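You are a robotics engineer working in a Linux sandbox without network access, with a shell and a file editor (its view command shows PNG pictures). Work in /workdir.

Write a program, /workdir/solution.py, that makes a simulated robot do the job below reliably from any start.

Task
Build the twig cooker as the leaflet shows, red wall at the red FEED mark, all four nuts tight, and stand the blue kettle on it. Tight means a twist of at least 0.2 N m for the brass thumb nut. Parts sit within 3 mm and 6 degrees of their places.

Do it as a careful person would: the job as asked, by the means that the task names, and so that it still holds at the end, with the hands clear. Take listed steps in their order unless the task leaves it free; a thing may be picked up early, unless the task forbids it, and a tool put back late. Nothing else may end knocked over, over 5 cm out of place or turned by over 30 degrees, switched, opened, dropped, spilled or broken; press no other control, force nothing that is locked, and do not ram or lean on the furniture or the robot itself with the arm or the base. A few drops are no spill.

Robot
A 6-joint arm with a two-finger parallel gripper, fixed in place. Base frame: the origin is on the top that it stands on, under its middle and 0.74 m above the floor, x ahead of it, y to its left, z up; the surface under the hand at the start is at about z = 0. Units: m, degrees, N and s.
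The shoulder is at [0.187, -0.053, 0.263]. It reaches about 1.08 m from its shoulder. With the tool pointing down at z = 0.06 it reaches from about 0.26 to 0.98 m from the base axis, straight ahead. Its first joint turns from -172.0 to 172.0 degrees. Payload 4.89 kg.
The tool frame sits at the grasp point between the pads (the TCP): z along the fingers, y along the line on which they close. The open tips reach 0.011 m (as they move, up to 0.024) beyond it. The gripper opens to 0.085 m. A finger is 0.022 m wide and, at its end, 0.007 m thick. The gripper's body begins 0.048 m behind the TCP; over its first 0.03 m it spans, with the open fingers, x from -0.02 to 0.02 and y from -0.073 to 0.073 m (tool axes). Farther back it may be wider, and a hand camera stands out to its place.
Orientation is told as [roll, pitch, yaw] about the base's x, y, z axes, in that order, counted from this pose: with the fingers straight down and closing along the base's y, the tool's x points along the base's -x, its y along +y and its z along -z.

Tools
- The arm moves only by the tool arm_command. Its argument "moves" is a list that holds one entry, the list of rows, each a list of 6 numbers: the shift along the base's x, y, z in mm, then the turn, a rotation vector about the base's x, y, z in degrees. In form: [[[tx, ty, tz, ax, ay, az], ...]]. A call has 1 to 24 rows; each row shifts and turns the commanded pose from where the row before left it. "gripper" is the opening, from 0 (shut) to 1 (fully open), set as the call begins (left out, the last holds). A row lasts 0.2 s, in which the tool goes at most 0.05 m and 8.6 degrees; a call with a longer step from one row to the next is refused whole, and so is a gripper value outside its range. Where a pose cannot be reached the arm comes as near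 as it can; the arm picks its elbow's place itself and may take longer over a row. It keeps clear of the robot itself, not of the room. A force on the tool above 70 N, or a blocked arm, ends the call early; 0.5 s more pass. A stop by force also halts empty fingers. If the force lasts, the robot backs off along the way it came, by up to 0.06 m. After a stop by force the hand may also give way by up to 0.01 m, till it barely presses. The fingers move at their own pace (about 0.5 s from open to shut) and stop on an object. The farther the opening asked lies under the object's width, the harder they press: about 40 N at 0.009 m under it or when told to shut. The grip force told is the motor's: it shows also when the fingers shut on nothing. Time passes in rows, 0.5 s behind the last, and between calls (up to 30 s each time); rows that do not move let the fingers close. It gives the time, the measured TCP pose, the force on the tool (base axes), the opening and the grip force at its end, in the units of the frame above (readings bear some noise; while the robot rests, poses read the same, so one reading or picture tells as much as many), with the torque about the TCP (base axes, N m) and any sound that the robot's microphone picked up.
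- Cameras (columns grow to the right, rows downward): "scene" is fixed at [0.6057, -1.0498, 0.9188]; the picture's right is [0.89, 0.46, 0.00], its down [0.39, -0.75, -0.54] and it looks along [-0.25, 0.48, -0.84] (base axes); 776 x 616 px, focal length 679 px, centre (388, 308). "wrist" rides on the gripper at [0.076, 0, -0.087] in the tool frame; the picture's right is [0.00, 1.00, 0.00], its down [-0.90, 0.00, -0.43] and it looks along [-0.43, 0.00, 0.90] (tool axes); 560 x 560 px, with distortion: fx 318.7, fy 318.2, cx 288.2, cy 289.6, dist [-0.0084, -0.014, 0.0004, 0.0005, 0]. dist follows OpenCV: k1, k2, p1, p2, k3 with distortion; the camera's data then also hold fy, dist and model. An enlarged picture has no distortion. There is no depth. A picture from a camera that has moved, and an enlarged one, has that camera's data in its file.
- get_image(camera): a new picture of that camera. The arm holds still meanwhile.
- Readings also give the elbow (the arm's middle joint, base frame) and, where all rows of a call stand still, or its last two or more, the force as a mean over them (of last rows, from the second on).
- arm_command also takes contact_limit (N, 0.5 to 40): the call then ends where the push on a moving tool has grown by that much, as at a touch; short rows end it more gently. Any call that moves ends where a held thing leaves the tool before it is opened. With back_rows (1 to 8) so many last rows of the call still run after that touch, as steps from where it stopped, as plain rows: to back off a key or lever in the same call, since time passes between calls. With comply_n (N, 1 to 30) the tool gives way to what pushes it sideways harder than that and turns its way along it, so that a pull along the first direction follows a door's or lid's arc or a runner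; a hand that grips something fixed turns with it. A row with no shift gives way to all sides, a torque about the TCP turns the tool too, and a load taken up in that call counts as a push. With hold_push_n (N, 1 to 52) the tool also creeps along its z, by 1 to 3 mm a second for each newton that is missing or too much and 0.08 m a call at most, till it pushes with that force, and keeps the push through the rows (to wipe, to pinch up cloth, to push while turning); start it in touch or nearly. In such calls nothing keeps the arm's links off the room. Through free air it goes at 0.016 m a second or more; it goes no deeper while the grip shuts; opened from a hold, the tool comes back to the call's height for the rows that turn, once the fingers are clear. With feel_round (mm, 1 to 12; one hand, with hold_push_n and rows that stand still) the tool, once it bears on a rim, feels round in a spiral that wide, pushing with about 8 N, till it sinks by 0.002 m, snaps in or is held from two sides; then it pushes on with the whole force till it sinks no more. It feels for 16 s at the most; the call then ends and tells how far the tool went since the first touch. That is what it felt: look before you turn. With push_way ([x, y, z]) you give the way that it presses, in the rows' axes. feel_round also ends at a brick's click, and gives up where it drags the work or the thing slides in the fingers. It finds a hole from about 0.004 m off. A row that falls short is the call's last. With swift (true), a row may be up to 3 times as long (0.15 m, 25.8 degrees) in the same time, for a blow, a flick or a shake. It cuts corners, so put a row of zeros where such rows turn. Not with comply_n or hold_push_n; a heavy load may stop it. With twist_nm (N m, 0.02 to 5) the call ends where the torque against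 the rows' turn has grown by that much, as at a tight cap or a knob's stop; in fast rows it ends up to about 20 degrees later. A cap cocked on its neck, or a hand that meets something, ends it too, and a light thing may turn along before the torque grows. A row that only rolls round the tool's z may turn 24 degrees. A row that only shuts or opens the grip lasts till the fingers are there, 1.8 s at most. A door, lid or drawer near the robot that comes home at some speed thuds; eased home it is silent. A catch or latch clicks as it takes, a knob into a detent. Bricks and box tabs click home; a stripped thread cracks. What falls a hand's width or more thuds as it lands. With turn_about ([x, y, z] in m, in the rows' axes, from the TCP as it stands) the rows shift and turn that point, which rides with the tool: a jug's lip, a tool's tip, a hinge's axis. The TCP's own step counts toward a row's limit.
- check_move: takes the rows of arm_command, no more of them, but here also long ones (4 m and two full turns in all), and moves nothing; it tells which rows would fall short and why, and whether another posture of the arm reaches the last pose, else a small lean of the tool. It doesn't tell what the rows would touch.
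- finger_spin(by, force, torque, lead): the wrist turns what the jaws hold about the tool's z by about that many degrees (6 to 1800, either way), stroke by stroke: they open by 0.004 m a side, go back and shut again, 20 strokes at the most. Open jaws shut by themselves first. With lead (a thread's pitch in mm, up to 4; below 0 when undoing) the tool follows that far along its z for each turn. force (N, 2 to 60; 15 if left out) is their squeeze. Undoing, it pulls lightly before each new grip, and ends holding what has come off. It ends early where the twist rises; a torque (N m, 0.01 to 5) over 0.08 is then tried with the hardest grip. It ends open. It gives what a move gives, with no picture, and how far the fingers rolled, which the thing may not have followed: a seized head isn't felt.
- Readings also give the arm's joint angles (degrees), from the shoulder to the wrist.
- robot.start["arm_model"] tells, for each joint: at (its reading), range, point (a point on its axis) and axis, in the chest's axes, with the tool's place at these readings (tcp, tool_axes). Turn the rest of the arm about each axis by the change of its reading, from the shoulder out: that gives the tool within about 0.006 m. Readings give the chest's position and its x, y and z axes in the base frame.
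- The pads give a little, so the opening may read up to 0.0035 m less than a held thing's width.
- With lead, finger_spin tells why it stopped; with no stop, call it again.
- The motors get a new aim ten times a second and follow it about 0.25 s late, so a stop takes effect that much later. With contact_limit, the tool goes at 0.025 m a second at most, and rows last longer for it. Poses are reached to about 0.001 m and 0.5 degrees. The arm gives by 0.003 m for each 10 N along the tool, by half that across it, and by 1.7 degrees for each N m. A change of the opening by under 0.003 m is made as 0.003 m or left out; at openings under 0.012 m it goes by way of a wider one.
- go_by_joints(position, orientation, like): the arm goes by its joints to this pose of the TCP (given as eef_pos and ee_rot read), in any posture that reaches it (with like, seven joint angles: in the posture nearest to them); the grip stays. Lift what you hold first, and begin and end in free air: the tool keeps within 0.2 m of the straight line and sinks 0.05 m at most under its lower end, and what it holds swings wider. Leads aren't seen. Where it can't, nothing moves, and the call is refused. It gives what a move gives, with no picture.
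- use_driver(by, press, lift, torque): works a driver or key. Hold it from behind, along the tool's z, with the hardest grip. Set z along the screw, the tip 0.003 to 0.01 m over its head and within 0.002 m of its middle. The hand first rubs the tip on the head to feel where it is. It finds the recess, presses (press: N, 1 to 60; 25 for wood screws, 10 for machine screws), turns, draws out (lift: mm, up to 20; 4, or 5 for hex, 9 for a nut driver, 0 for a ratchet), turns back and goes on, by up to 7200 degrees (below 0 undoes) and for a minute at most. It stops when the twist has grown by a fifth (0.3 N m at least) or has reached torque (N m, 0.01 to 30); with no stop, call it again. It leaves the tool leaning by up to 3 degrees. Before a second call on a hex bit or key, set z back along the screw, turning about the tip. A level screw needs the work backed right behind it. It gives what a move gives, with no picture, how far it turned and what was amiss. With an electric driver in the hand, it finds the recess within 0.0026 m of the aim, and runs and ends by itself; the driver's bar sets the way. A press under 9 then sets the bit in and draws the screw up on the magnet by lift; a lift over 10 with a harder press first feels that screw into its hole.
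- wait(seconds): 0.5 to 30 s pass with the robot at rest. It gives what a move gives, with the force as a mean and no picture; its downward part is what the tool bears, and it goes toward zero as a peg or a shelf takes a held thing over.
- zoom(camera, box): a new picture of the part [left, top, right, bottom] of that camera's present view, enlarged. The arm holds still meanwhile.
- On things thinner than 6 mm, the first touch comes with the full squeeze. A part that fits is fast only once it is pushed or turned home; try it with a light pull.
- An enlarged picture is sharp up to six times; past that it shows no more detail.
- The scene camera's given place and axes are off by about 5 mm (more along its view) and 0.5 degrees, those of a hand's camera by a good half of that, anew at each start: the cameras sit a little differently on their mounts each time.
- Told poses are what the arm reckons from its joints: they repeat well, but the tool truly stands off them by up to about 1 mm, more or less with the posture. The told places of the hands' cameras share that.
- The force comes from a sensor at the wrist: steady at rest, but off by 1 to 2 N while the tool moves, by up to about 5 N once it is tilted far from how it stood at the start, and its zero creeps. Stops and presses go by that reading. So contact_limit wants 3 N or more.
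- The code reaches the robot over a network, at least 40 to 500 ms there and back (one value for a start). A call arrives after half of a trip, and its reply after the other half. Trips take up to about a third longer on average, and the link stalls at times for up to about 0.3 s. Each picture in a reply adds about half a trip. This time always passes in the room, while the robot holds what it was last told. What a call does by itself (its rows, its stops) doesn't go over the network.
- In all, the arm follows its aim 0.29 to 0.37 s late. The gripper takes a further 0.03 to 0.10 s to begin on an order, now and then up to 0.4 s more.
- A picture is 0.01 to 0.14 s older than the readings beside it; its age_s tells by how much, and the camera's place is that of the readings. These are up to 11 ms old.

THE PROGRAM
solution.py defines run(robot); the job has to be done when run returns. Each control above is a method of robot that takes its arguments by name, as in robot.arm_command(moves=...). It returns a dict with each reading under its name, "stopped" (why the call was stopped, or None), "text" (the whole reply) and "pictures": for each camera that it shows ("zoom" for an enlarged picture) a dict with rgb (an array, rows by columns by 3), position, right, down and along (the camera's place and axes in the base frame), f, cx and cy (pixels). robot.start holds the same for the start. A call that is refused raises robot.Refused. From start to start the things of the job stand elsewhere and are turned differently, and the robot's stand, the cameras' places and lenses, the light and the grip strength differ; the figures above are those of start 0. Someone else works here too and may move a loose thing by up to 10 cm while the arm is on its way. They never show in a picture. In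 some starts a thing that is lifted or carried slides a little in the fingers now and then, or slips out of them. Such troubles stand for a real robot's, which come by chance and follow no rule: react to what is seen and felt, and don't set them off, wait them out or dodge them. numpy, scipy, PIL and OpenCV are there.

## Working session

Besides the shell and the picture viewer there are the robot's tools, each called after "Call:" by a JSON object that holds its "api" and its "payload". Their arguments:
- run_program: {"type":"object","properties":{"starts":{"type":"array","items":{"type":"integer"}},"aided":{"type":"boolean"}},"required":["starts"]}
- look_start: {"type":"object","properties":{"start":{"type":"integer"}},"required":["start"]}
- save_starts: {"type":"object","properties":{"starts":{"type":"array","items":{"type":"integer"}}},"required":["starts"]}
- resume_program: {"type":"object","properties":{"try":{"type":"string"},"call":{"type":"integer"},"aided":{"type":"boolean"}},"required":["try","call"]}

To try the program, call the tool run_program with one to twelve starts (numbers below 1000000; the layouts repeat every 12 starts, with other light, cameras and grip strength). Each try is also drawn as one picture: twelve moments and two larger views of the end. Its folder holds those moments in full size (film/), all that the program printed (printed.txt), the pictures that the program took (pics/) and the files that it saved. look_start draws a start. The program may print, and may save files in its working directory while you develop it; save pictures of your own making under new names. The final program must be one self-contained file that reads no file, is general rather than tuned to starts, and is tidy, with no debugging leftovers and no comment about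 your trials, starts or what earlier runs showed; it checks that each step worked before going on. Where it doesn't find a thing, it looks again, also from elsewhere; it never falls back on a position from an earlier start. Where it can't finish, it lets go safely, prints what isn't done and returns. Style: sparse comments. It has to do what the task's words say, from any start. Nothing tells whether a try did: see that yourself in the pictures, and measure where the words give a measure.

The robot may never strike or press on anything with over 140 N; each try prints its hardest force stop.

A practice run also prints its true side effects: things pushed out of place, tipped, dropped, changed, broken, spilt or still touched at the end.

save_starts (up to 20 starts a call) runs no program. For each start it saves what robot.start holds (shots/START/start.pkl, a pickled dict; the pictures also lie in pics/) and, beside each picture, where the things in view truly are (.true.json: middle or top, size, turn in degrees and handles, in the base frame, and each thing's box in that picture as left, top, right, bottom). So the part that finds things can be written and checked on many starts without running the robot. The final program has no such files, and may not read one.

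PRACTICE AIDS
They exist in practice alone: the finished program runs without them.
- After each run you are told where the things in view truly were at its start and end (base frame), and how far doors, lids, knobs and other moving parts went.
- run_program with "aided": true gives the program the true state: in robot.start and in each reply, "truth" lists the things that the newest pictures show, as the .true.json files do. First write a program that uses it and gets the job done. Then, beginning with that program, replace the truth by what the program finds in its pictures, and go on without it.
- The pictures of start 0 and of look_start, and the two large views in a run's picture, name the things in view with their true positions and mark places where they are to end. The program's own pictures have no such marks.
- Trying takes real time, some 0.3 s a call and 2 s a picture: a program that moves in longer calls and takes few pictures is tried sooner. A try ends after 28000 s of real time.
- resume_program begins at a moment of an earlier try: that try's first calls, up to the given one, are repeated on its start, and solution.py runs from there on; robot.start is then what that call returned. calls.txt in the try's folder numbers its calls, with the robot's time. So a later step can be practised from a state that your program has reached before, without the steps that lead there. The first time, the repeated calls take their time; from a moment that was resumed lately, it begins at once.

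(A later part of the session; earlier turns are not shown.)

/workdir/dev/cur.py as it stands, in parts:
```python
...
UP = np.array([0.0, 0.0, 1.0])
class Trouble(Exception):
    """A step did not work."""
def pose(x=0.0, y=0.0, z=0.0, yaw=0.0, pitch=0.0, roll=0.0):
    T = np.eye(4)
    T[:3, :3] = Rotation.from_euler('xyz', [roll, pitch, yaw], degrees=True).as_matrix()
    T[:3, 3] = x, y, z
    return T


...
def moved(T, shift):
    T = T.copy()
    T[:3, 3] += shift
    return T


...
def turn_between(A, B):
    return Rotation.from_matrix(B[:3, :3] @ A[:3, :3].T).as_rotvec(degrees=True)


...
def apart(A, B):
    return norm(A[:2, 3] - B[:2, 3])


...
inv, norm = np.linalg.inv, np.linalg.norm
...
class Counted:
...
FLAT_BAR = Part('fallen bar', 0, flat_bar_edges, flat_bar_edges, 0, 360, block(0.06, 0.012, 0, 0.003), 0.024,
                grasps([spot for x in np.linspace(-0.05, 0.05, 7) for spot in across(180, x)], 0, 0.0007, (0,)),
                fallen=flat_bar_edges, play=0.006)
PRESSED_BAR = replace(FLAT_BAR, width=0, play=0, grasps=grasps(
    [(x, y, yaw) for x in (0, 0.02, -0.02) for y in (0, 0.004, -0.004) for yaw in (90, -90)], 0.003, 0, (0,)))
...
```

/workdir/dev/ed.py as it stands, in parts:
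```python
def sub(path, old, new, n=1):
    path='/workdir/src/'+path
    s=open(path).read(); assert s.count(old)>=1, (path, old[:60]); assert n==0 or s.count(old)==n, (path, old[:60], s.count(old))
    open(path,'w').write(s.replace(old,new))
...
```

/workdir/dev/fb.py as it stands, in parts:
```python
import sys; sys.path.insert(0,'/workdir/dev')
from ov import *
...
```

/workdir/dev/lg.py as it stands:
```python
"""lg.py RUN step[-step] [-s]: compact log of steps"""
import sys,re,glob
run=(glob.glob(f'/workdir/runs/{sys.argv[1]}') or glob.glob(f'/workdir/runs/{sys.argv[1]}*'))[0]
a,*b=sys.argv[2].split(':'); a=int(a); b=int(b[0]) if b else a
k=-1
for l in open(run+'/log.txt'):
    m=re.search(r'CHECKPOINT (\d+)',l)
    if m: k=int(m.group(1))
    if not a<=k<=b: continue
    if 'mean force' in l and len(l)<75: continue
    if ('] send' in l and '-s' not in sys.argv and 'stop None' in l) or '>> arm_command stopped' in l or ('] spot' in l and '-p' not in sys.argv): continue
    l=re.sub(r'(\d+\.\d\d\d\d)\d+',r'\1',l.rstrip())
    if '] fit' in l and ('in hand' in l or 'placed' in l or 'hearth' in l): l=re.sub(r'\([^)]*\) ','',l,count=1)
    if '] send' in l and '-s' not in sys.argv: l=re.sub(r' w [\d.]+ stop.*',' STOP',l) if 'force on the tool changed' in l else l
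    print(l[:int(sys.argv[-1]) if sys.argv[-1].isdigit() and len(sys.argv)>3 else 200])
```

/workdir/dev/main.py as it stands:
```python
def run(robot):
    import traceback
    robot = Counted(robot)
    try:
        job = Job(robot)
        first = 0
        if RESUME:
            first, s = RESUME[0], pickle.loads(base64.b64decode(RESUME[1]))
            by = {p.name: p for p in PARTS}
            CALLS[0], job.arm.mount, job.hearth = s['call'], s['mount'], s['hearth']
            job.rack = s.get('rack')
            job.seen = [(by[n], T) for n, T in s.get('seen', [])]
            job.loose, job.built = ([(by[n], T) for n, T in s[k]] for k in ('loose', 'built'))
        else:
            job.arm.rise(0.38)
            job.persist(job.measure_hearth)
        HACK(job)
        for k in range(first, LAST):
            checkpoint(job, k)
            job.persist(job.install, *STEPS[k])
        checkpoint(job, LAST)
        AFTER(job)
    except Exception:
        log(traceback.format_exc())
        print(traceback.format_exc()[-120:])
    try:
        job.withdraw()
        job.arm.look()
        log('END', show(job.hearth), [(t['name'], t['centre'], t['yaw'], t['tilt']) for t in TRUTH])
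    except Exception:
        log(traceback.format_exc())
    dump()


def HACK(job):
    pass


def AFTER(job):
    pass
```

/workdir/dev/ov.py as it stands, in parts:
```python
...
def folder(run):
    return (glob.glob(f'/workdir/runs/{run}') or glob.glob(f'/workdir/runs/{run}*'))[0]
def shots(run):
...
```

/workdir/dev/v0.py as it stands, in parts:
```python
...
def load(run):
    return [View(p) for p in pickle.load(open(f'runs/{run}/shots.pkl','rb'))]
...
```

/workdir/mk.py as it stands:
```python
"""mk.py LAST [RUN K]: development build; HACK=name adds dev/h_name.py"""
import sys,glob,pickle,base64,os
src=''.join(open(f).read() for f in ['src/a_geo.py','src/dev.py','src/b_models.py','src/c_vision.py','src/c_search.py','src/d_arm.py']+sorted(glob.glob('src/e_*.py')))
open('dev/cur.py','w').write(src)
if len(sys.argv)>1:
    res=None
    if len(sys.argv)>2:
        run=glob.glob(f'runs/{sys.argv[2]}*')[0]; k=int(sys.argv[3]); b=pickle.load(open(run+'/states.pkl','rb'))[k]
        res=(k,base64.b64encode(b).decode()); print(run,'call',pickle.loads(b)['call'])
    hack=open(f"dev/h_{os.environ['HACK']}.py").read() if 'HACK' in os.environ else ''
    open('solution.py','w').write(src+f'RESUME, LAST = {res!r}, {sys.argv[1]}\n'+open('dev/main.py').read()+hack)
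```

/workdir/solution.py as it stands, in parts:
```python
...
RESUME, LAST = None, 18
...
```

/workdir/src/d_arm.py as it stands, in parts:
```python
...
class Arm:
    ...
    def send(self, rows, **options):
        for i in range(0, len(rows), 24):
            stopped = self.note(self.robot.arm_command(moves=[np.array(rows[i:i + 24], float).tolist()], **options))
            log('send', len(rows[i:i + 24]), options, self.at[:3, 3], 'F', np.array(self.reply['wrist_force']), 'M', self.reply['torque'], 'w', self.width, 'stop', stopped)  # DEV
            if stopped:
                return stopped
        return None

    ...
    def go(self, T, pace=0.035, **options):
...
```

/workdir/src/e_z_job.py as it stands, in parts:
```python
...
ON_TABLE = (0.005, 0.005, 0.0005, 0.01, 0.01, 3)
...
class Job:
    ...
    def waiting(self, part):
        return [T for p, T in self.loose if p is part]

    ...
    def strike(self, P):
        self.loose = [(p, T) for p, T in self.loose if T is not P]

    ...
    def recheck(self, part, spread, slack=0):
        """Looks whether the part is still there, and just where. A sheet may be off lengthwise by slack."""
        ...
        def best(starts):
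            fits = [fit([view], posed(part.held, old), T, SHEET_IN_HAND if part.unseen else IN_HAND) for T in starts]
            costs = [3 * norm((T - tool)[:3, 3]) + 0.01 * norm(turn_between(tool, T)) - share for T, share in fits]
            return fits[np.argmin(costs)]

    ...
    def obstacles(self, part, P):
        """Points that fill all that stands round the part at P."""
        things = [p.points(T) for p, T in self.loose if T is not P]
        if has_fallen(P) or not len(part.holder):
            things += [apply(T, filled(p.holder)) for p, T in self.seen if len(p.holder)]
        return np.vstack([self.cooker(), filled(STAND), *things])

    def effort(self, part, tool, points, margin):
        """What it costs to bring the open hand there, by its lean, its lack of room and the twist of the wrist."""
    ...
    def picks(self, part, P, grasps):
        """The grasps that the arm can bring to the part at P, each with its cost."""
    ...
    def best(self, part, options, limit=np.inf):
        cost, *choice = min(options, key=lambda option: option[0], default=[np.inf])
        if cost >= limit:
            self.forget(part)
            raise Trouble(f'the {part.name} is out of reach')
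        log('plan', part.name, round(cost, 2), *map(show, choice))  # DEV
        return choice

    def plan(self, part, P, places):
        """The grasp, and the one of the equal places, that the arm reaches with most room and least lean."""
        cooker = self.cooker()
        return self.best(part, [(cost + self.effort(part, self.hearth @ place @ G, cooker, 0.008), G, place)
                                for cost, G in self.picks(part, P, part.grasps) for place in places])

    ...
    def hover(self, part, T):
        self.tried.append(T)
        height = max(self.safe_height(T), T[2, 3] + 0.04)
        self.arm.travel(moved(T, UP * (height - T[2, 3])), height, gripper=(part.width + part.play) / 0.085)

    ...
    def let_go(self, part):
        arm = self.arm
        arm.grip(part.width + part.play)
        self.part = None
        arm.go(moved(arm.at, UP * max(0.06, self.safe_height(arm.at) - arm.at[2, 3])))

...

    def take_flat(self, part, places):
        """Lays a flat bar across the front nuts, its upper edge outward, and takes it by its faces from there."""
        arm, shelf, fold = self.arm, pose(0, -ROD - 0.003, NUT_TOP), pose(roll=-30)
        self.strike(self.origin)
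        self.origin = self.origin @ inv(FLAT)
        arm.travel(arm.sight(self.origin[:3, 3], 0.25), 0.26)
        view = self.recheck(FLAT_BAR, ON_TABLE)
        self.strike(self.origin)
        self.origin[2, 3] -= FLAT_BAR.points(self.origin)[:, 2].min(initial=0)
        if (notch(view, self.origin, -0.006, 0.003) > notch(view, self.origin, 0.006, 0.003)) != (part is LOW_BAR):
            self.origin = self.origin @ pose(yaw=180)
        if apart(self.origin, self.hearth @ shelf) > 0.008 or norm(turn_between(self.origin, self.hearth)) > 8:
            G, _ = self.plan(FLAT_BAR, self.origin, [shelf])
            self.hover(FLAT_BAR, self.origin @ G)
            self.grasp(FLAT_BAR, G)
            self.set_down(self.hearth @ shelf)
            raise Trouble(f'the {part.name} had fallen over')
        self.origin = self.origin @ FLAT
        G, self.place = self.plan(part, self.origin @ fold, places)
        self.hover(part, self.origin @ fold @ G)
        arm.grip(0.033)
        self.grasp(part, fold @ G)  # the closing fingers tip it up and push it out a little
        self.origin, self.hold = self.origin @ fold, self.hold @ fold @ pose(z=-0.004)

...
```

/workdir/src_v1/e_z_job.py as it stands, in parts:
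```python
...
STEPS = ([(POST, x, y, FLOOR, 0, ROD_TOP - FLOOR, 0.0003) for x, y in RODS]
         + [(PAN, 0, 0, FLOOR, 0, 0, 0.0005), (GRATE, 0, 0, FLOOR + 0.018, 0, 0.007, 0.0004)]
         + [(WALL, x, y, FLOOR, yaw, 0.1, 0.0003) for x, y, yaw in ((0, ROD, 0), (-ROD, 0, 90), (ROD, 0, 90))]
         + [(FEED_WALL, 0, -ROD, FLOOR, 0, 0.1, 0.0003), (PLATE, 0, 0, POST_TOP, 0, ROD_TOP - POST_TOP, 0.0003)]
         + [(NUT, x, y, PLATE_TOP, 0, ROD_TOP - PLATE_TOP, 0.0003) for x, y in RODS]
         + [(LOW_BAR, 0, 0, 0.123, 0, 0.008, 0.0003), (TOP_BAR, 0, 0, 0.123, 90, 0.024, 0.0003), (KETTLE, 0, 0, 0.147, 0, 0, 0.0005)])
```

```bash
cd /workdir && cat > /tmp/edit.py <<'EOF'
import sys; sys.path.insert(0,'/workdir/dev')
from ed import *
sub('e_z_job.py', """    def take_flat(self, part, places):
""", """    def make_room(self):
        \"\"\"Draws a flat bar lengthwise under the fingertips if the fingers have no room beside it.\"\"\"
        arm, P, around = self.arm, self.origin, self.obstacles(FLAT_BAR, self.origin)
        goals = [moved(P, P[:3, 0] * (x, x, 0)) for x in np.arange(-8, 9) / 100]
        goal, = self.best(FLAT_BAR, [(cost + 300 * apart(T, P) + 150 * (apart(T, P) > 0), T)
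                                     for T in goals for cost, _ in self.picks(FLAT_BAR, T, FLAT_BAR.grasps)])
        if apart(goal, P) > 0:
            G, = self.best(PRESSED_BAR, [(cost + self.effort(PRESSED_BAR, goal @ G, around, 0.012)
                                          + 100 * apart(goal @ G, P), G)
                                         for cost, G in self.picks(PRESSED_BAR, P, PRESSED_BAR.grasps)])
            self.hover(PRESSED_BAR, P @ G)
            arm.go(moved(P @ G, UP * 0.004), 0.005, contact_limit=6)
            arm.send([np.zeros(6)] * 8 + [np.r_[(goal - P)[:3, 3] * 1000 / 16, 0, 0, 0]] * 16, hold_push_n=5)
            self.origin = goal
            self.let_go(PRESSED_BAR)
            raise Trouble('the fallen bar had to be drawn clear')

    def take_flat(self, part, places):
""")
sub('e_z_job.py', """norm(turn_between(self.origin, self.hearth)) > 8:
            G, _ = self.plan(FLAT_BAR, self.origin, [shelf])
""", """norm(turn_between(self.origin, self.hearth)) > 10:
            self.make_room()
            G, shelf = self.plan(FLAT_BAR, self.origin, [shelf @ pose(yaw=yaw) for yaw in (0, 5, -5)])
""")
sub('e_z_job.py', "view = self.recheck(FLAT_BAR, ON_TABLE)", "view = self.recheck(FLAT_BAR, ON_TABLE)")
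EOF
python /tmp/edit.py && python mk.py && cat > dev/h_after.py <<'EOF'
def HACK(job):
    k = len(job.built)
    part = STEPS[k][0]
    P = job.waiting(part)[0]
    job.strike(P)
    job.loose.append((part, P))
    real = job.install

    def install(*a):
        job.install = real
        job.origin = P
        return real(*a)
    job.install = install
EOF
sed -n 615,626p runs/040_start549/calls.txt | cut -c1-150; python dev/lg.py 040_start549 15:15 200 | head -40
```

```text
615 1169.6 s zoom
616 1171.7 s arm_command
617 1172.7 s arm_command
618 1174.4 s arm_command
619 1175.7 s arm_command
620 1177.0 s arm_command
621 1178.2 s arm_command
622 1178.3 s get_image
623 1179.3 s arm_command
624 1183.0 s arm_command
625 1183.2 s zoom
626 1187.0 s arm_command
[606 1154s] CHECKPOINT 15
[606 1154s] plan bar with its notch up 8.54 (0.00 0.00 36.00 | 180.00 0.00 -0.00) (0.00 0.00 122.50 | 0.00 0.00 0.00)
[608 1157s] fit bar_edges (444.22 -747.95 9.88 | 0.00 -0.00 82.37) 1.0 shot 179  TRUE [-0.2  0.9  0.1] tilt 0
[608 1157s] notch [1.  1.  1.  1.  1.  1.  0.5 0.5 0.4 0.4 0.5 0.7 0.4 1.  1.  1.  1.  1.  1. ]
[610 1163s] fit bar_edges (444.14 -748.20 10.09 | 0.00 -0.00 82.40) 1.0 shot 180  TRUE [-0.1  1.2 -0.1] tilt 0
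[612 1166s] fit bar_edges (444.04 -748.45 10.15 | 0.00 -0.00 82.35) 1.0 shot 181  TRUE [-0.   1.5 -0.2] tilt 0
[613 1167s] hold vs nominal (0.17 0.12 0.55 | 0.10 0.40 -0.05) grip 34.4 0.0028
[615 1170s] fit held_bar_edges 0.97 shot 182 in hand (0.01 0.12 -0.46 | 0.08 -0.00 0.25) TRUE [-0.3  0.6 -0.1] tilt 0
[618 1174s]    >> arm_command heard: thud
[619 1176s] TROUBLE DROP carry 1
[622 1178s] truth [('pot bar', [0.417, -0.741, 0.012], 82.0, 90), ('pot bar', [0.394, -0.741, 0.022], 83.0, 180)]
[629 1191s] NOTE examined bar with its notch up [90]
[629 1191s] fit <lambda> (429.06 -743.23 11.76 | 90.39 0.00 -98.31) None shot 186
[632 1198s] fit flat_bar_edges (417.46 -741.58 9.84 | 0.39 0.00 -98.29) 1.0 shot 187  TRUE [-0.4  0.6 -9.8] tilt 90
[632 1198s] notch [1.  1.  1.  1.  1.  1.  1.  0.5 0.4 0.4 0.4 0.7 1.  1.  1.  1.  1.  1.  1. ]
[632 1198s] notch [1. 1. 1. 1. 1. 1. 1. 1. 1. 1. 1. 1. 1. 1. 1. 1. 1. 1. 1.]
[632 1198s] plan fallen bar 1050.14 (33.33 0.00 23.30 | 180.00 0.00 -0.00) (0.00 -68.00 132.50 | 0.00 0.00 0.00)
[637 1209s] fit flat_bar_edges (417.25 -741.54 10.07 | 0.39 0.00 -98.36) 1.0 shot 188  TRUE [ -0.2   0.5 -10.1] tilt 90
[638 1211s] send 9 {'contact_limit': 6} [ 0.4129 -0.7746  0.0523] F [-0.1  1.8  0.8] M [-0.21, -0.01, 0.0] STOP
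[638 1211s] TROUBLE the arm did not get to [ 0.412 -0.775  0.033]: stopped in row 6: the force on the tool changed by as much as was asked; the commanded pose now lies on the row's line, as far along 
[640 1215s] truth [('pot bar', [0.417, -0.741, 0.012], 82.0, 90), ('pot bar', [0.394, -0.741, 0.022], 83.0, 180)]
[647 1228s] NOTE examined bar with its notch up [90]
[647 1228s] fit <lambda> (429.17 -743.44 11.79 | 90.01 0.00 -98.33) None shot 192
[650 1236s] fit flat_bar_edges (417.15 -741.70 9.68 | 0.02 0.00 -98.32) 1.0 shot 193  TRUE [-0.1  0.7 -9.7] tilt 90
[650 1236s] notch [1.  1.  1.  1.  1.  1.  1.  0.6 0.5 0.5 0.4 0.7 1.  1.  1.  1.  1.  1.  1. ]
[650 1236s] notch [1. 1. 1. 1. 1. 1. 1. 1. 1. 1. 1. 1. 1. 1. 1. 1. 1. 1. 1.]
[650 1236s] plan fallen bar 1050.02 (16.67 0.00 23.30 | 180.00 0.00 -0.00) (0.00 -68.00 132.50 | 0.00 0.00 0.00)
[656 1253s] fit flat_bar_edges (417.02 -741.27 10.15 | 0.02 0.00 -98.33) 1.0 shot 194  TRUE [ -0.    0.3 -10.2] tilt 90
[657 1255s] send 8 {'contact_limit': 6} [ 0.4165 -0.7588  0.052 ] F [0.  1.9 0.5] M [-0.21, 0.0, 0.01] STOP
[657 1255s] TROUBLE the arm did not get to [ 0.415 -0.758  0.033]: stopped in row 6: the force on the tool changed by as much as was asked; the commanded pose now lies on the row's line, as far along 
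[659 1258s] truth [('pot bar', [0.417, -0.741, 0.012], 82.0, 90), ('pot bar', [0.394, -0.741, 0.022], 83.0, 180)]
[690 1305s] NOTE examined bar with its notch up [90]
[690 1305s] fit <lambda> (429.27 -743.36 11.56 | 90.42 -0.00 -98.29) None shot 206
[693 1312s] fit flat_bar_edges (417.25 -741.56 9.94 | 0.42 -0.00 -98.33) 1.0 shot 207  TRUE [-0.2  0.5 -9.9] tilt 90
[693 1312s] notch [1.  1.  1.  1.  1.  1.  1.  0.8 0.5 0.5 0.4 0.6 1.  1.  1.  1.  1.  1.  1. ]
[693 1312s] notch [1. 1. 1. 1. 1. 1. 1. 1. 1. 1. 1. 1. 1. 1. 1. 1. 1. 1. 1.]
[693 1312s] plan fallen bar 1050.22 (0.00 0.00 23.30 | 180.00 0.00 -0.00) (0.00 -68.00 132.50 | 0.00 0.00 0.00)
[699 1330s] fit flat_bar_edges (416.96 -741.54 10.14 | 0.42 -0.00 -98.32) 1.0 shot 208  TRUE [  0.1   0.5 -10.1] tilt 90
[700 1332s] send 9 {'contact_limit': 6} [ 0.4177 -0.7414  0.0525] F [-0.6  2.2  1. ] M [-0.23, -0.1, -0.01] STOP
[700 1332s] TROUBLE the arm did not get to [ 0.417 -0.742  0.033]: stopped in row 6: the force on the tool changed by as much as was asked; the commanded pose now lies on the row's line, as far along Traceback (most recent call last):
  File "/workdir/dev/lg.py", line 15, in <module>
    print(l[:int(sys.argv[-1]) if sys.argv[-1].isdigit() and len(sys.argv)>3 else 200])
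    ~~~~~^^^^^^^^^^^^^^^^^^^^^^^^^^^^^^^^^^^^^^^^^^^^^^^^^^^^^^^^^^^^^^^^^^^^^^^^^^^^^^
BrokenPipeError: [Errno 32] Broken pipe
```

```bash
cd /workdir && cat > mkm.py <<'EOF'
"""mkm.py LAST run:call:K ...: development build that resumes any of several tries right after a drop"""
import sys,glob,pickle,base64,os,subprocess
subprocess.run(['python','mk.py'])
src=open('dev/cur.py').read(); table={}
for a in sys.argv[2:]:
    run,call,k=a.split(':'); run=glob.glob(f'runs/{run}*')[0]
    t=[float(l.split()[1]) for l in open(run+'/calls.txt') if l.split()[0]==call][0]
    s=pickle.loads(pickle.load(open(run+'/states.pkl','rb'))[int(k)]); s['call']=int(call)
    table[t]=(int(k),base64.b64encode(pickle.dumps(s)).decode()); print(run,call,t)
main=open('dev/main.py').read().replace("    robot = Counted(robot)\n","    robot = Counted(robot)\n    RESUME = TABLE_[min(TABLE_, key=lambda t: abs(t - robot.start['time_s']))]\n")
open('solution.py','w').write(src+f'TABLE_, LAST = {table!r}, {sys.argv[1]}\n'+main+open(f"dev/h_{os.environ.get('HACK','after')}.py").read())
EOF
python mkm.py 17 040_start542:688:16 040_start544:668:16 040_start545:652:16 040_start546:574:15 040_start547:674:15 040_start548:661:16 040_start549:619:15 040_start550:591:15 040_start551:603:15; python -c "import ast;ast.parse(open('solution.py').read())"
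```

```text
runs/040_start542 688 1409.4
runs/040_start544 668 1240.0
runs/040_start545 652 1312.2
runs/040_start546 574 1146.9
runs/040_start547 674 1340.2
runs/040_start548 661 1324.6
runs/040_start549 619 1175.7
runs/040_start550 591 1173.5
runs/040_start551 603 1268.7
```

Call:
{"api": "resume_program", "payload": {"try": "040_start542", "call": 688, "aided": true}}

```text
start 542: the program ran to its end; ended at 2113 s after 329 calls; force stops 0; side effects: none; picture: runs/041_start542/film.png
truly, at the start (base frame, m): cooker hearth middle [0.506, -0.31, 0.065], turned 8.0 degrees; grooved post middle [0.083, -0.489, 0.062], turned 9.0 degrees; grooved post middle [0.133, -0.481, 0.062], turned 9.0 degrees; grooved post middle [0.072, -0.42, 0.062], turned 9.0 degrees; grooved post middle [0.121, -0.412, 0.062], turned 9.0 degrees; feed wall middle [0.241, -0.401, 0.06], turned 3.0 degrees; vented wall middle [0.238, -0.351, 0.06], turned 3.0 degrees; vented wall middle [0.235, -0.302, 0.06], turned 3.0 degrees; vented wall middle [0.232, -0.252, 0.06], turned 3.0 degrees; ash pan middle [0.684, -0.443, 0.012], turned 2.0 degrees; fire grate middle [0.835, -0.45, 0.014], turned 12.0 degrees; top plate middle [0.713, -0.235, 0.01], turned -1.0 degrees; pot bar middle [0.246, -0.502, 0.022], turned 3.0 degrees; pot bar middle [0.243, -0.452, 0.022], turned 3.0 degrees; blue billy kettle middle [0.89, -0.28, 0.06], turned 72.0 degrees; brass thumb nut middle [0.36, -0.416, 0.009], turned 6.0 degrees
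truly, at the end (base frame, m): cooker hearth middle [0.505, -0.309, 0.065], turned 8.0 degrees; grooved post middle [0.578, -0.352, 0.062], turned 98.0 degrees; grooved post middle [0.449, -0.372, 0.062], turned 10.0 degrees; grooved post middle [0.43, -0.243, 0.062], turned 98.0 degrees; grooved post middle [0.559, -0.224, 0.062], turned 9.0 degrees; feed wall middle [0.514, -0.361, 0.062], turned 8.0 degrees; vented wall middle [0.569, -0.288, 0.062], turned -82.0 degrees; vented wall middle [0.439, -0.306, 0.062], turned -82.0 degrees; ash pan middle [0.505, -0.297, 0.024], turned -29.0 degrees; fire grate middle [0.504, -0.298, 0.044], turned 9.0 degrees; top plate middle [0.504, -0.298, 0.121], turned 8.0 degrees; pot bar middle [0.504, -0.297, 0.135], turned 9.0 degrees; pot bar middle [0.504, -0.298, 0.135], turned -82.0 degrees; blue billy kettle middle [0.89, -0.28, 0.06], turned 72.0 degrees; brass thumb nut middle [0.43, -0.243, 0.124], turned -37.0 degrees; brass thumb nut middle [0.449, -0.372, 0.124], turned -60.0 degrees
the bar with its notch down had fallen over; trying again
the arm did not get to [ 0.783 -0.069  0.046]: stopped in row 8: the force on the tool changed by as much as was asked; the commanded pose now lies on the row's line, as far along as the tool got; trying again
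the arm did not get to [ 0.775 -0.067  0.046]: stopped in row 7: the force on the tool changed by as much as was asked; the commanded pose now lies on the row's line, as far along as the tool got; trying again
the arm did not get to [ 0.784 -0.063  0.046]: stopped in row 9: the force on the tool changed by as much as was asked; the commanded pose now lies on the row's line, as far along as the tool got; trying again
the bar with its notch down is not where it was; trying again
the arm did not get to [ 0.784 -0.046  0.046]: stopped in row 7: the force on the tool changed by as much as was asked; the commanded pose now lies on the row's line, as far along as the tool got; trying again
the arm did not get to [ 0.784 -0.044  0.046]: stopped in row 9: the force on the tool changed by as much as was asked; the commanded pose now lies on the row's line, as far along as the tool got; trying again
the arm did not get to [ 0.753 -0.039  0.045]: stopped in row 7: the force on the tool changed by as much as was asked; the commanded pose now lies on the row's line, as far along as the tool got; trying again
the bar with its notch down is not where it was; trying again
```

Call:
{"api": "resume_program", "payload": {"try": "040_start544", "call": 668, "aided": true}}

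```text
start 544: the program ran to its end; ended at 1538 s after 152 calls; force stops 0; side effects: none; picture: runs/042_start544/film.png
truly, at the start (base frame, m): cooker hearth middle [0.316, -0.539, 0.065], turned 83.0 degrees; grooved post middle [0.314, -0.902, 0.062], turned 100.0 degrees; grooved post middle [0.305, -0.852, 0.062], turned 100.0 degrees; grooved post middle [0.245, -0.914, 0.062], turned 100.0 degrees; grooved post middle [0.236, -0.865, 0.062], turned 100.0 degrees; feed wall middle [0.32, -0.722, 0.06], turned 85.0 degrees; vented wall middle [0.27, -0.718, 0.06], turned 85.0 degrees; vented wall middle [0.22, -0.714, 0.06], turned 85.0 degrees; vented wall middle [0.17, -0.71, 0.06], turned 85.0 degrees; ash pan middle [0.409, -0.331, 0.012], turned 91.0 degrees; fire grate middle [0.457, -0.166, 0.014], turned 82.0 degrees; top plate middle [0.226, -0.326, 0.01], turned 88.0 degrees; pot bar middle [0.42, -0.73, 0.022], turned 85.0 degrees; pot bar middle [0.371, -0.726, 0.022], turned 85.0 degrees; blue billy kettle middle [0.271, -0.122, 0.06], turned -170.0 degrees; brass thumb nut middle [0.483, -0.67, 0.009], turned 126.0 degrees
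truly, at the end (base frame, m): cooker hearth middle [0.315, -0.538, 0.065], turned 83.0 degrees; grooved post middle [0.361, -0.609, 0.062], turned 83.0 degrees; grooved post middle [0.377, -0.48, 0.062], turned 84.0 degrees; grooved post middle [0.232, -0.593, 0.062], turned 82.0 degrees; feed wall middle [0.369, -0.545, 0.062], turned 83.0 degrees; vented wall middle [0.313, -0.472, 0.062], turned 173.0 degrees; vented wall middle [0.297, -0.602, 0.062], turned 173.0 degrees; vented wall middle [0.24, -0.528, 0.062], turned 83.0 degrees; ash pan middle [0.305, -0.537, 0.024], turned 63.0 degrees; fire grate middle [0.305, -0.536, 0.044], turned 83.0 degrees; top plate middle [0.304, -0.536, 0.121], turned 83.0 degrees; pot bar middle [0.305, -0.536, 0.135], turned 83.0 degrees; pot bar middle [0.304, -0.537, 0.135], turned 173.0 degrees; blue billy kettle middle [0.271, -0.122, 0.06], turned -170.0 degrees; brass thumb nut middle [0.361, -0.609, 0.124], turned 92.0 degrees; brass thumb nut middle [0.377, -0.48, 0.124], turned 65.0 degrees
the fallen bar had to be drawn clear; trying again
the bar with its notch down had fallen over; trying again
```

```bash
cd /workdir && ls runs | tail -5; cut -c1-230 runs/041_start542/log.txt | grep -v -E "\] send.*stop None|mean force|notch \[|>> arm_command stopped" | head -120
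```

```text
040_start549
040_start550
040_start551
041_start542
042_start544
[688 0s] CHECKPOINT 16
[691 1413s] truth format [{'name': 'cooker hearth', 'centre': [0.505, -0.309, 0.065], 'size': [0.176, 0.198, 0.129], 'yaw': 8.0, 'tilt': 0, 'foot_top_z': [0.0, 0.129]}, {'name': 'grooved post', 'centre': [0.578, -0.352, 0.062], 's
[695 1422s] spot bar with its notch down (279.74 -468.78 11.40 | 68.86 -0.02 1.33) 1.0 1.48
[695 1422s] spot bar with its notch down (279.74 -468.78 11.39 | 68.83 -0.02 1.33) 1.0 1.48
[695 1422s] spot bar with its notch down (280.26 -491.17 20.01 | 111.08 0.02 -178.67) 1.0 1.36
[695 1422s] spot bar with its notch down (255.75 -469.32 11.56 | 68.49 -0.40 1.44) 0.69 1.06
[695 1422s] spot bar with its notch down (256.35 -491.64 20.38 | 111.52 0.35 -178.57) 0.69 1.05
[695 1422s] spot bar with its notch down (305.36 -490.50 20.35 | 111.14 0.03 -178.68) 0.69 1.03
[695 1422s] spot bar with its notch down (304.00 -468.14 11.71 | 68.83 0.01 1.31) 0.69 1.02
[695 1422s] spot bar with its notch down (255.20 -492.73 9.92 | 88.25 5.14 -177.94) 0.49 0.81
[695 1422s] spot bar with its notch down (232.91 -492.16 20.54 | 111.69 -0.07 -178.64) 0.53 0.81
[695 1422s] spot bar with its notch down (267.58 -406.40 11.77 | 101.53 0.13 93.05) 0.51 0.8
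[695 1422s] spot bar with its notch down (218.38 -470.39 8.98 | 69.39 -3.35 1.70) 0.44 0.71
[695 1422s] spot bar with its notch down (217.68 -462.06 8.17 | 98.13 -0.08 -86.92) 0.41 0.69
[695 1422s] spot bar with its notch down (291.60 -390.61 4.65 | 86.09 0.14 -86.90) 0.4 0.68
[695 1422s] spot bar with its notch down (235.21 -437.47 -3.48 | 94.16 7.93 -174.54) 0.37 0.67
[695 1422s] spot bar with its notch down (252.38 -514.30 9.85 | 0.00 -0.00 3.16) 0.39 0.66
[695 1422s] spot bar with its notch down (252.73 -515.83 -0.16 | 0.00 0.00 4.02) 0.35 0.64
[695 1422s] spot bar with its notch down (253.93 -397.11 8.47 | -0.00 0.00 -176.81) 0.33 0.64
[695 1422s] spot bar with its notch down (232.12 -414.70 17.44 | 90.71 8.91 1.74) 0.37 0.61
[695 1422s] spot bar with its notch down (267.38 -436.99 133.32 | 101.00 0.75 -176.33) 0.35 0.61
[695 1422s] spot bar with its notch down (229.16 -455.41 1.49 | -0.00 -0.00 3.07) 0.3 0.6
[695 1422s] spot bar with its notch down (256.19 -453.88 1.24 | -0.00 0.00 3.20) 0.29 0.6
[695 1422s] spot bar with its notch down (269.41 -502.35 1.14 | 0.00 -0.00 -177.10) 0.31 0.59
[695 1422s] spot bar with its notch down (226.82 -504.45 1.27 | -0.00 -0.00 2.86) 0.31 0.59
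[695 1422s] spot bar with its notch down (242.23 -447.73 9.81 | 0.00 0.00 -175.78) 0.3 0.58
[695 1422s] spot bar with its notch down (213.97 -493.17 142.98 | 93.67 -11.28 -178.68) 0.32 0.56
[695 1422s] spot bar with its notch down (218.26 -432.01 135.72 | 98.38 0.59 -0.38) 0.31 0.54
[695 1422s] spot bar with its notch down (297.29 -445.11 136.80 | 81.51 -2.95 1.74) 0.27 0.52
[695 1422s] spot bar with its notch down (268.83 -447.04 9.82 | -0.00 0.00 1.39) 0.22 0.49
[695 1422s] spot bar with its notch down (226.21 -397.95 10.02 | 0.00 0.00 7.40) 0.17 0.48
[695 1422s] spot bar with its notch down (266.75 -379.10 132.43 | 92.68 3.84 -7.97) 0.16 0.4
[695 1422s] NOTE examined bar with its notch down [69]
[695 1422s] fit <lambda> (279.74 -468.78 11.40 | 68.86 -0.02 1.33) None shot 2 
[698 1430s] fit flat_bar_edges (280.41 -480.67 14.46 | -21.14 -0.02 1.18) 1.0 shot 3  TRUE [-1.3 -3.7 -9.6] tilt 69
[698 1430s] plan fallen bar 2.39 (280.41 -480.67 14.46 | 21.14 0.02 -178.82)
[698 1430s] plan fallen bar 17.32 (-50.00 0.00 23.30 | 180.00 0.00 180.00) (0.00 -68.00 132.50 | 0.00 0.00 -5.00)
[703 1442s] fit flat_bar_edges (280.77 -480.50 14.12 | 21.14 0.02 -178.59) 1.0 shot 4  TRUE [-1.7 -3.8 -9.3] tilt 69
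[705 1445s] fit flat_bar_edges (280.58 -480.63 14.14 | 21.14 0.02 -178.62) 1.0 shot 5  TRUE [-1.5 -3.7 -9.3] tilt 69
[706 1447s] hold vs nominal (-0.36 0.70 0.18 | 0.06 -0.12 0.08) grip 38.7 0.0241
[713 1467s] send 6 {'contact_limit': 4} [ 0.4644 -0.3678  0.1569] F [-1.5  0.8  2.3] M [-0.15, -0.2, -0.01] w 0.0241 stop stopped in row 3: the force on the tool changed by as much as was asked; the commanded pose now lies on the 
[715 1470s] TROUBLE the bar with its notch down had fallen over
[717 1471s] truth [('pot bar', [0.515, -0.364, 0.134], -176.0, 90)]
[724 1484s] spot bar with its notch down (235.70 -486.91 16.84 | 93.07 -8.90 -178.67) 0.53 0.86
[724 1484s] spot bar with its notch down (235.99 -497.20 7.14 | 91.31 -0.09 3.12) 0.54 0.86
[724 1484s] spot bar with its notch down (258.02 -519.86 6.84 | 88.56 -0.22 -176.94) 0.53 0.86
[724 1484s] spot bar with its notch down (255.28 -495.88 7.58 | 91.45 -1.99 4.12) 0.52 0.83
[724 1484s] spot bar with its notch down (235.99 -497.23 7.08 | 91.28 -0.13 3.15) 0.54 0.82
[724 1484s] spot bar with its notch down (234.93 -486.83 17.08 | 93.00 -7.76 -178.13) 0.5 0.81
[724 1484s] spot bar with its notch down (257.15 -485.25 16.75 | 93.05 7.15 -174.81) 0.49 0.81
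[724 1484s] spot bar with its notch down (293.91 -457.49 6.94 | 88.31 -0.03 -86.91) 0.5 0.78
[724 1484s] spot bar with its notch down (235.78 -463.74 -0.91 | 86.76 -4.68 2.76) 0.43 0.73
[724 1484s] spot bar with its notch down (254.10 -487.13 -2.01 | 98.68 -7.46 -179.51) 0.39 0.73
[724 1484s] spot bar with its notch down (256.85 -485.50 17.89 | 91.11 8.66 -175.53) 0.43 0.71
[724 1484s] spot bar with its notch down (240.11 -516.93 0.36 | 0.00 -0.00 3.04) 0.36 0.66
[724 1484s] spot bar with its notch down (236.82 -493.10 14.15 | 92.18 6.20 -0.70) 0.39 0.65
[724 1484s] spot bar with its notch down (232.59 -492.82 1.75 | -0.00 -0.00 3.31) 0.33 0.63
[724 1484s] spot bar with its notch down (234.64 -437.12 -2.08 | 96.17 6.89 -174.90) 0.35 0.63
[724 1484s] spot bar with its notch down (256.08 -493.21 12.10 | 91.76 -4.05 5.78) 0.36 0.63
[724 1484s] spot bar with its notch down (266.45 -490.85 2.00 | -0.00 0.00 3.23) 0.32 0.61
[724 1484s] spot bar with its notch down (238.69 -394.05 8.37 | -0.00 -0.00 3.52) 0.3 0.6
[724 1484s] spot bar with its notch down (227.31 -391.17 17.08 | 68.57 5.29 4.33) 0.36 0.6
[724 1484s] spot bar with its notch down (242.64 -514.89 9.68 | -0.00 -0.00 3.39) 0.32 0.59
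[724 1484s] spot bar with its notch down (217.12 -449.07 141.70 | 101.43 3.50 -177.55) 0.35 0.56
[724 1484s] spot bar with its notch down (265.27 -392.45 8.87 | -0.00 -0.00 3.79) 0.24 0.54
[724 1484s] spot bar with its notch down (223.64 -445.15 0.88 | -0.00 -0.00 3.14) 0.23 0.53
[724 1484s] spot bar with its notch down (245.00 -446.69 10.74 | 0.00 -0.00 3.15) 0.25 0.53
[724 1484s] spot bar with its notch down (206.47 -397.13 135.99 | 90.64 0.47 -176.84) 0.3 0.53
[724 1484s] spot bar with its notch down (255.27 -443.40 0.89 | -0.00 0.00 3.14) 0.23 0.51
[724 1484s] spot bar with its notch down (219.29 -476.19 136.14 | 91.39 2.53 -178.23) 0.26 0.48
[724 1484s] spot bar with its notch down (266.00 -417.71 135.23 | 97.47 -7.09 -179.84) 0.22 0.47
[724 1484s] spot bar with its notch down (216.09 -398.34 9.70 | -0.00 0.00 7.00) 0.14 0.45
[724 1484s] spot bar with its notch down (267.62 -416.91 132.59 | 93.61 1.36 -1.83) 0.16 0.38
[724 1484s] NOTE examined bar with its notch down []
[733 1505s] spot kettle (887.35 -289.31 -0.59 | -0.00 -0.00 72.31) 0.96 1.47
[733 1505s] spot kettle (892.50 -271.24 0.07 | -0.00 0.00 -106.38) 0.37 0.54
[733 1505s] spot kettle (222.96 -401.86 -0.22 | 0.00 0.00 7.91) 0.34 0.52
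[733 1505s] spot kettle (200.57 -404.55 -0.03 | 0.00 -0.00 6.67) 0.33 0.5
[733 1505s] spot kettle (144.51 -390.07 -0.02 | 0.00 -0.00 -177.20) 0.32 0.48
[733 1505s] spot bar with its notch down (245.65 -513.74 10.09 | -0.00 0.00 2.96) 0.52 0.87
[733 1505s] spot bar with its notch down (233.14 -245.71 10.16 | 0.00 -0.00 2.07) 0.52 0.82
[733 1505s] spot bar with its notch down (239.28 -344.70 9.97 | 0.00 -0.00 2.73) 0.45 0.75
[733 1505s] spot bar with its notch down (243.09 -294.94 10.11 | 0.00 0.00 2.98) 0.43 0.75
[733 1505s] spot bar with its notch down (241.16 -396.83 9.93 | 0.00 -0.00 4.12) 0.38 0.7
[748 1526s] spot bar with its notch down (241.33 -393.55 8.57 | -0.00 -0.00 3.50) 0.37 0.67
[748 1526s] spot bar with its notch down (230.28 -344.47 8.30 | -0.00 0.00 3.31) 0.33 0.64
[748 1526s] spot bar with its notch down (236.87 -448.11 8.81 | -0.00 0.00 3.09) 0.35 0.62
[748 1526s] spot bar with its notch down (226.06 -258.52 8.27 | 0.00 0.00 3.13) 0.32 0.62
[748 1526s] spot bar with its notch down (228.05 -295.72 9.76 | -0.00 0.00 -1.06) 0.16 0.48
[748 1526s] spot bar with its notch down (774.99 -75.56 10.09 | 0.00 0.00 2.84) 0.88 1.26
[748 1526s] spot bar with its notch down (753.10 -76.67 10.19 | 0.00 0.00 2.69) 0.79 1.15
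[748 1526s] spot bar with its notch down (243.23 -513.87 10.12 | -0.00 0.00 3.23) 0.59 0.93
[748 1526s] spot bar with its notch down (215.29 -395.65 9.95 | -0.00 0.00 2.93) 0.48 0.84
[748 1526s] spot bar with its notch down (254.03 -394.71 10.08 | -0.00 -0.00 1.32) 0.48 0.82
[748 1526s] plan bar with its notch down 8.64 (21.00 0.00 36.00 | 180.00 0.00 180.00) (0.00 0.00 122.50 | 0.00 0.00 -90.00)
[750 1534s] fit bar_edges (763.47 -70.14 10.14 | 0.00 0.00 3.01) 0.93 shot 18  TRUE [-258.5 -226.9  112.9] tilt 0
[753 1541s] fit bar_edges (761.97 -69.95 9.96 | 0.00 0.00 3.04) 0.86 shot 19  TRUE [-257.  -227.1  113. ] tilt 0
[754 1544s] send 9 {'contact_limit': 6} [ 0.7831 -0.0696  0.0591] F [-1.1  0.4  0.5] M [-0.04, -0.18, -0.02] w 0.019 stop stopped in row 8: the force on the tool changed by as much as was asked; the commanded pose now lies on the 
[754 1544s] TROUBLE the arm did not get to [ 0.783 -0.069  0.046]: stopped in row 8: the force on the tool changed by as much as was asked; the commanded pose now lies on the row's line, as far along as the tool got
[756 1548s] truth [('pot bar', [0.515, -0.364, 0.134], -176.0, 90)]
[764 1565s] spot bar with its notch down (257.15 -520.00 6.77 | 88.42 1.57 -176.25) 0.56 0.9
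[764 1565s] spot bar with its notch down (255.57 -496.07 7.41 | 91.60 -1.54 3.73) 0.56 0.88
[764 1565s] spot bar with its notch down (236.04 -497.17 7.34 | 91.33 -0.06 3.10) 0.54 0.87
[764 1565s] spot bar with its notch down (235.31 -487.08 14.37 | 92.51 -6.18 -178.65) 0.52 0.85
[764 1565s] spot bar with its notch down (254.16 -461.45 14.56 | 91.23 -6.52 4.79) 0.5 0.83
[764 1565s] spot bar with its notch down (257.15 -519.97 6.85 | 88.48 1.64 -176.22) 0.56 0.83
[764 1565s] spot bar with its notch down (236.05 -497.19 7.31 | 91.32 -0.09 3.11) 0.54 0.82
[764 1565s] spot bar with its notch down (293.99 -457.72 7.15 | 89.18 0.06 -86.89) 0.52 0.8
[764 1565s] spot bar with its notch down (257.10 -485.26 18.39 | 93.55 8.40 -175.43) 0.48 0.78
[764 1565s] spot bar with its notch down (226.33 -463.12 19.43 | 91.62 -1.83 3.66) 0.47 0.78
[764 1565s] spot bar with its notch down (254.53 -487.48 -1.81 | 99.20 -8.32 -178.03) 0.41 0.74
[764 1565s] spot bar with its notch down (235.64 -463.54 1.26 | 87.45 -2.94 3.28) 0.37 0.68
[764 1565s] spot bar with its notch down (240.28 -516.94 0.34 | 0.00 -0.00 2.93) 0.39 0.68
[764 1565s] spot bar with its notch down (242.75 -514.95 9.76 | -0.00 -0.00 3.20) 0.39 0.66
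[764 1565s] spot bar with its notch down (236.32 -495.62 9.98 | 91.49 2.62 1.40) 0.4 0.66
[764 1565s] spot bar with its notch down (234.97 -437.42 -2.83 | 97.21 7.98 -174.48) 0.33 0.63
[764 1565s] spot bar with its notch down (232.77 -493.05 1.25 | -0.00 -0.00 2.54) 0.32 0.62
[764 1565s] spot bar with its notch down (257.87 -491.95 1.33 | -0.00 0.00 2.50) 0.31 0.6
[764 1565s] spot bar with its notch down (229.06 -412.92 22.58 | 112.13 1.01 -176.60) 0.36 0.6
[764 1565s] spot bar with its notch down (242.19 -447.07 10.35 | -0.00 -0.00 3.19) 0.29 0.57
```

```bash
cd /workdir && cut -c1-200 runs/042_start544/log.txt | grep -v -E "mean force|notch \[|>> arm_command stopped|\] spot" | head -70
```

```text
[668 0s] CHECKPOINT 16
[669 1241s] send 2 {} [ 0.3501 -0.6423  0.2602] F [ 0.3  0.2 -0.3] M [-0.03, 0.04, 0.0] w 0.0 stop None
[670 1245s] send 14 {} [ 0.3231 -0.7466  0.2695] F [0.1 0.4 0. ] M [-0.07, 0.0, 0.01] w 0.0 stop None
[671 1245s] truth format [{'name': 'cooker hearth', 'centre': [0.315, -0.538, 0.065], 'size': [0.176, 0.198, 0.129], 'yaw': 83.0, 'tilt': 0, 'foot_top_z': [0.0, 0.129]}, {'name': 'grooved post', 'cent
[672 1249s] send 16 {} [ 0.3641 -0.6746  0.2695] F [ 0.7 -0.3 -0.8] M [0.0, 0.08, -0.01] w 0.0 stop None
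[674 1253s] send 15 {} [ 0.4237 -0.7186  0.2688] F [ 0.  -0.2  0. ] M [0.03, 0.01, 0.01] w 0.0 stop None
[675 1253s] NOTE examined bar with its notch down [90]
[675 1253s] fit <lambda> (286.13 -690.11 11.17 | 89.93 0.00 89.07) None shot 2 
[676 1259s] send 7 {} [ 0.2825 -0.6872  0.2605] F [ 0.  -0.3 -0.1] M [0.05, 0.0, 0.01] w 0.0 stop None
[677 1261s] send 5 {} [ 0.2824 -0.6878  0.1653] F [0.  0.  0.3] M [-0.01, -0.02, 0.01] w 0.0 stop None
[678 1261s] fit flat_bar_edges (298.17 -690.31 9.54 | -0.07 0.00 89.16) 0.82 shot 3  TRUE [-1.2  0.3 -9.5] tilt 90
[678 1261s] plan fallen bar 169.73 (297.29 -750.30 9.54 | -0.07 0.00 89.16)
[678 1261s] plan fallen bar 50.32 (0.00 4.00 27.00 | -180.00 0.00 90.00)
[679 1263s] send 1 {} [ 0.2825 -0.6874  0.1989] F [ 0.  -0.2  0.1] M [0.01, -0.01, 0.0] w 0.0 stop None
[680 1268s] send 24 {'gripper': 0.0} [ 0.2924 -0.6896  0.1994] F [-0.1 -0.3 -0.3] M [0.03, -0.03, 0.01] w 0.0 stop None
[681 1270s] send 4 {'gripper': 0.0} [ 0.2936 -0.6901  0.1992] F [ 0.2 -0.2 -0.3] M [0.01, 0.0, 0.01] w 0.0 stop None
[682 1275s] send 24 {'contact_limit': 6} [ 0.2937 -0.6906  0.0862] F [ 0.  -0.2  0.5] M [0.02, -0.03, 0.03] w 0.0 stop None
[683 1278s] send 10 {'contact_limit': 6} [ 0.2937 -0.6903  0.0405] F [ 0.3 -0.4  0.1] M [0.05, 0.02, 0.01] w 0.0 stop None
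[684 1284s] send 24 {'hold_push_n': 5} [ 0.2924 -0.7495  0.0369] F [0.  2.4 5.2] M [0.02, 0.04, 0.01] w 0.0 stop None
[685 1285s] send 2 {'gripper': 0.0} [ 0.2924 -0.7496  0.0369] F [0.  2.1 5.2] M [0.01, 0.03, 0.02] w 0.0 stop None
[686 1287s] send 7 {} [ 0.2922 -0.7492  0.197 ] F [-0.1 -0.2 -0.4] M [0.02, -0.01, 0.0] w 0.0 stop None
[686 1287s] TROUBLE the fallen bar had to be drawn clear
[687 1288s] send 2 {'gripper': 0.18823529411764706} [ 0.2922 -0.7492  0.1969] F [-0.2 -0.3 -0.5] M [0.03, -0.03, 0.0] w 0.0159 stop None
[688 1289s] send 2 {} [ 0.2924 -0.749   0.2174] F [-0.1 -0.4 -0.5] M [0.04, -0.04, -0.01] w 0.0159 stop None
[689 1289s] truth [('pot bar', [0.296, -0.747, 0.012], 89.0, 90)]
[690 1291s] send 2 {} [ 0.2917 -0.7496  0.2599] F [ 0.2 -0.1 -0.1] M [0.01, 0.02, -0.01] w 0.0159 stop None
[691 1293s] send 7 {} [ 0.3237 -0.7469  0.2686] F [-0.2  0.5 -0.2] M [-0.09, -0.05, -0.01] w 0.0159 stop None
[693 1297s] send 17 {} [ 0.3633 -0.6743  0.2686] F [ 0.5 -0.8 -0.3] M [0.09, 0.05, -0.01] w 0.0159 stop None
[695 1301s] send 14 {} [ 0.4234 -0.7189  0.2677] F [ 0.1 -0.1  0. ] M [0.02, 0.01, 0.0] w 0.0159 stop None
[696 1301s] NOTE examined bar with its notch down []
[697 1305s] send 1 {} [ 0.4233 -0.7185  0.3005] F [ 0.1 -0.5 -0.3] M [0.07, 0.03, -0.02] w 0.0159 stop None
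[698 1311s] send 23 {} [ 0.4492 -0.1467  0.3693] F [ 0.1 -0.1  0. ] M [0.0, 0.01, 0.0] w 0.0159 stop None
[700 1314s] send 10 {} [ 0.4287 -0.39    0.3695] F [ 0.4  0.  -0.2] M [-0.01, 0.05, 0.01] w 0.0159 stop None
[702 1317s] send 12 {} [ 0.3947 -0.6989  0.368 ] F [ 0.1 -0.3 -0.2] M [0.02, 0.02, 0.01] w 0.0159 stop None
[704 1319s] send 7 {} [ 0.3397 -0.8384  0.3611] F [ 0.9 -0.3 -0.4] M [0.01, 0.13, -0.03] w 0.0159 stop None
[706 1325s] send 8 {} [ 0.4623 -0.7336  0.2996] F [ 0.  -0.3  0. ] M [0.03, -0.01, 0.02] w 0.0159 stop None
[707 1326s] send 2 {} [ 0.4619 -0.734   0.2564] F [-0.1 -0.1  0.3] M [0.01, -0.02, 0.01] w 0.0159 stop None
[709 1327s] send 2 {} [ 0.4619 -0.7338  0.2998] F [ 0.  -0.2  0. ] M [0.02, -0.02, 0.0] w 0.0159 stop None
[710 1329s] send 5 {} [ 0.3832 -0.7278  0.2994] F [ 0.2 -0.2  0.1] M [0.04, 0.03, 0.0] w 0.0159 stop None
[711 1330s] send 2 {} [ 0.3829 -0.7276  0.2557] F [ 0.2 -0.2 -0.3] M [0.02, 0.01, 0.02] w 0.0159 stop None
[713 1331s] send 2 {} [ 0.3824 -0.7275  0.3006] F [-0.2 -0.2 -0.3] M [0.02, -0.04, 0.0] w 0.0159 stop None
[714 1333s] send 6 {} [ 0.2631 -0.7184  0.2996] F [ 0.3 -0.1  0.2] M [0.01, 0.04, 0.02] w 0.0159 stop None
[715 1334s] send 2 {} [ 0.2632 -0.7184  0.2559] F [ 0.1 -0.1  0.3] M [-0.01, 0.01, 0.02] w 0.0159 stop None
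[717 1336s] send 2 {} [ 0.2632 -0.718   0.2997] F [ 0.1  0.2 -0.2] M [-0.03, 0.02, 0.01] w 0.0159 stop None
[718 1337s] send 5 {} [ 0.1829 -0.7124  0.3005] F [ 0.2 -0.1 -0.1] M [0.01, 0.0, 0.0] w 0.0159 stop None
[719 1339s] send 2 {} [ 0.1828 -0.7122  0.255 ] F [0.2 0.1 0.3] M [-0.02, 0.01, 0.02] w 0.0159 stop None
[721 1350s] send 1 {} [ 0.1833 -0.7129  0.2603] F [-0.1 -0.2 -0.1] M [0.03, 0.0, -0.01] w 0.0159 stop None
[722 1352s] send 8 {} [ 0.3491 -0.7454  0.2603] F [-0.3 -0.7  0.1] M [0.07, -0.04, 0.0] w 0.0159 stop None
[723 1354s] send 1 {} [ 0.3495 -0.7458  0.2579] F [ 0.1 -0.4  0.1] M [0.05, 0.02, 0.0] w 0.0159 stop None
[725 1357s] send 15 {} [ 0.2943 -0.6956  0.26  ] F [ 0.5 -0.4 -0.4] M [0.04, 0.06, -0.01] w 0.0159 stop None
[726 1358s] send 1 {} [ 0.2943 -0.6956  0.2581] F [ 0.2 -0.3 -0.3] M [0.04, 0.02, -0.01] w 0.0159 stop None
[728 1362s] send 16 {} [ 0.2473 -0.763   0.2593] F [0.2 0.1 0.2] M [-0.02, 0.01, 0.0] w 0.0159 stop None
[729 1363s] send 1 {} [ 0.2472 -0.765   0.2586] F [ 0.2  0.1 -0.2] M [-0.01, 0.0, 0.0] w 0.0159 stop None
[730 1363s] NOTE examined bar with its notch down [90]
[730 1363s] fit <lambda> (284.45 -747.53 11.21 | 90.11 -0.17 89.31) None shot 18 
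[731 1369s] send 6 {} [ 0.3094 -0.7387  0.2599] F [-0.5  0.3  0. ] M [-0.05, -0.09, 0.0] w 0.0159 stop None
[732 1371s] send 5 {} [ 0.3095 -0.74    0.1648] F [-0.2 -0.3  0.1] M [0.04, -0.04, 0.02] w 0.0159 stop None
[733 1371s] fit flat_bar_edges (296.51 -747.78 9.71 | 0.11 -0.17 89.30) 1.0 shot 19  TRUE [-0.5  0.8 -9.7] tilt 90
[733 1371s] plan fallen bar 0.04 (296.51 -747.78 9.71 | 0.11 -0.17 89.30)
[733 1371s] plan fallen bar 14.6 (-50.00 0.00 23.30 | 180.00 0.00 -0.00) (0.00 -68.00 132.50 | 0.00 0.00 5.00)
[734 1372s] send 1 {} [ 0.3095 -0.7396  0.1996] F [ 0.  -0.4  0. ] M [0.03, -0.02, -0.02] w 0.0159 stop None
[735 1377s] send 19 {'gripper': 0.3529411764705882} [ 0.2958 -0.7974  0.1993] F [-0.3  0.  -0.1] M [-0.01, -0.05, 0.01] w 0.03 stop None
[736 1383s] send 24 {'contact_limit': 6} [ 0.2958 -0.7974  0.0886] F [ 0.  -0.2  0.3] M [0.03, -0.01, 0.01] w 0.03 stop None
[737 1384s] send 6 {'contact_limit': 6} [ 0.2958 -0.7973  0.0626] F [-0.2 -0.2  0.1] M [0.03, -0.02, 0.01] w 0.03 stop None
[738 1384s] fit flat_bar_edges (295.99 -747.86 9.65 | 0.11 -0.17 89.29) 1.0 shot 20  TRUE [-0.   0.9 -9.6] tilt 90
[739 1387s] send 8 {'contact_limit': 6} [ 0.2951 -0.798   0.0327] F [-0.1 -0.1  0.1] M [-0.01, -0.02, 0.01] w 0.03 stop None
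[740 1387s] fit flat_bar_edges (296.04 -747.98 9.85 | 0.11 -0.17 89.27) 1.0 shot 21  TRUE [-0.1  1.  -9.9] tilt 90
[741 1389s] send 2 {'gripper': 0.0} [ 0.2951 -0.798   0.033 ] F [-0.1  0.   0.5] M [0.02, -0.02, 0.02] w 0.024 stop None
[741 1389s] hold vs nominal (-0.04 0.35 -0.01 | -0.29 0.07 0.23) grip 27.3 0.024
[742 1391s] send 8 {} [ 0.2951 -0.7977  0.0726] F [ 0.1  0.3 -1.2] M [-0.08, 0.0, 0.0] w 0.024 stop None
```

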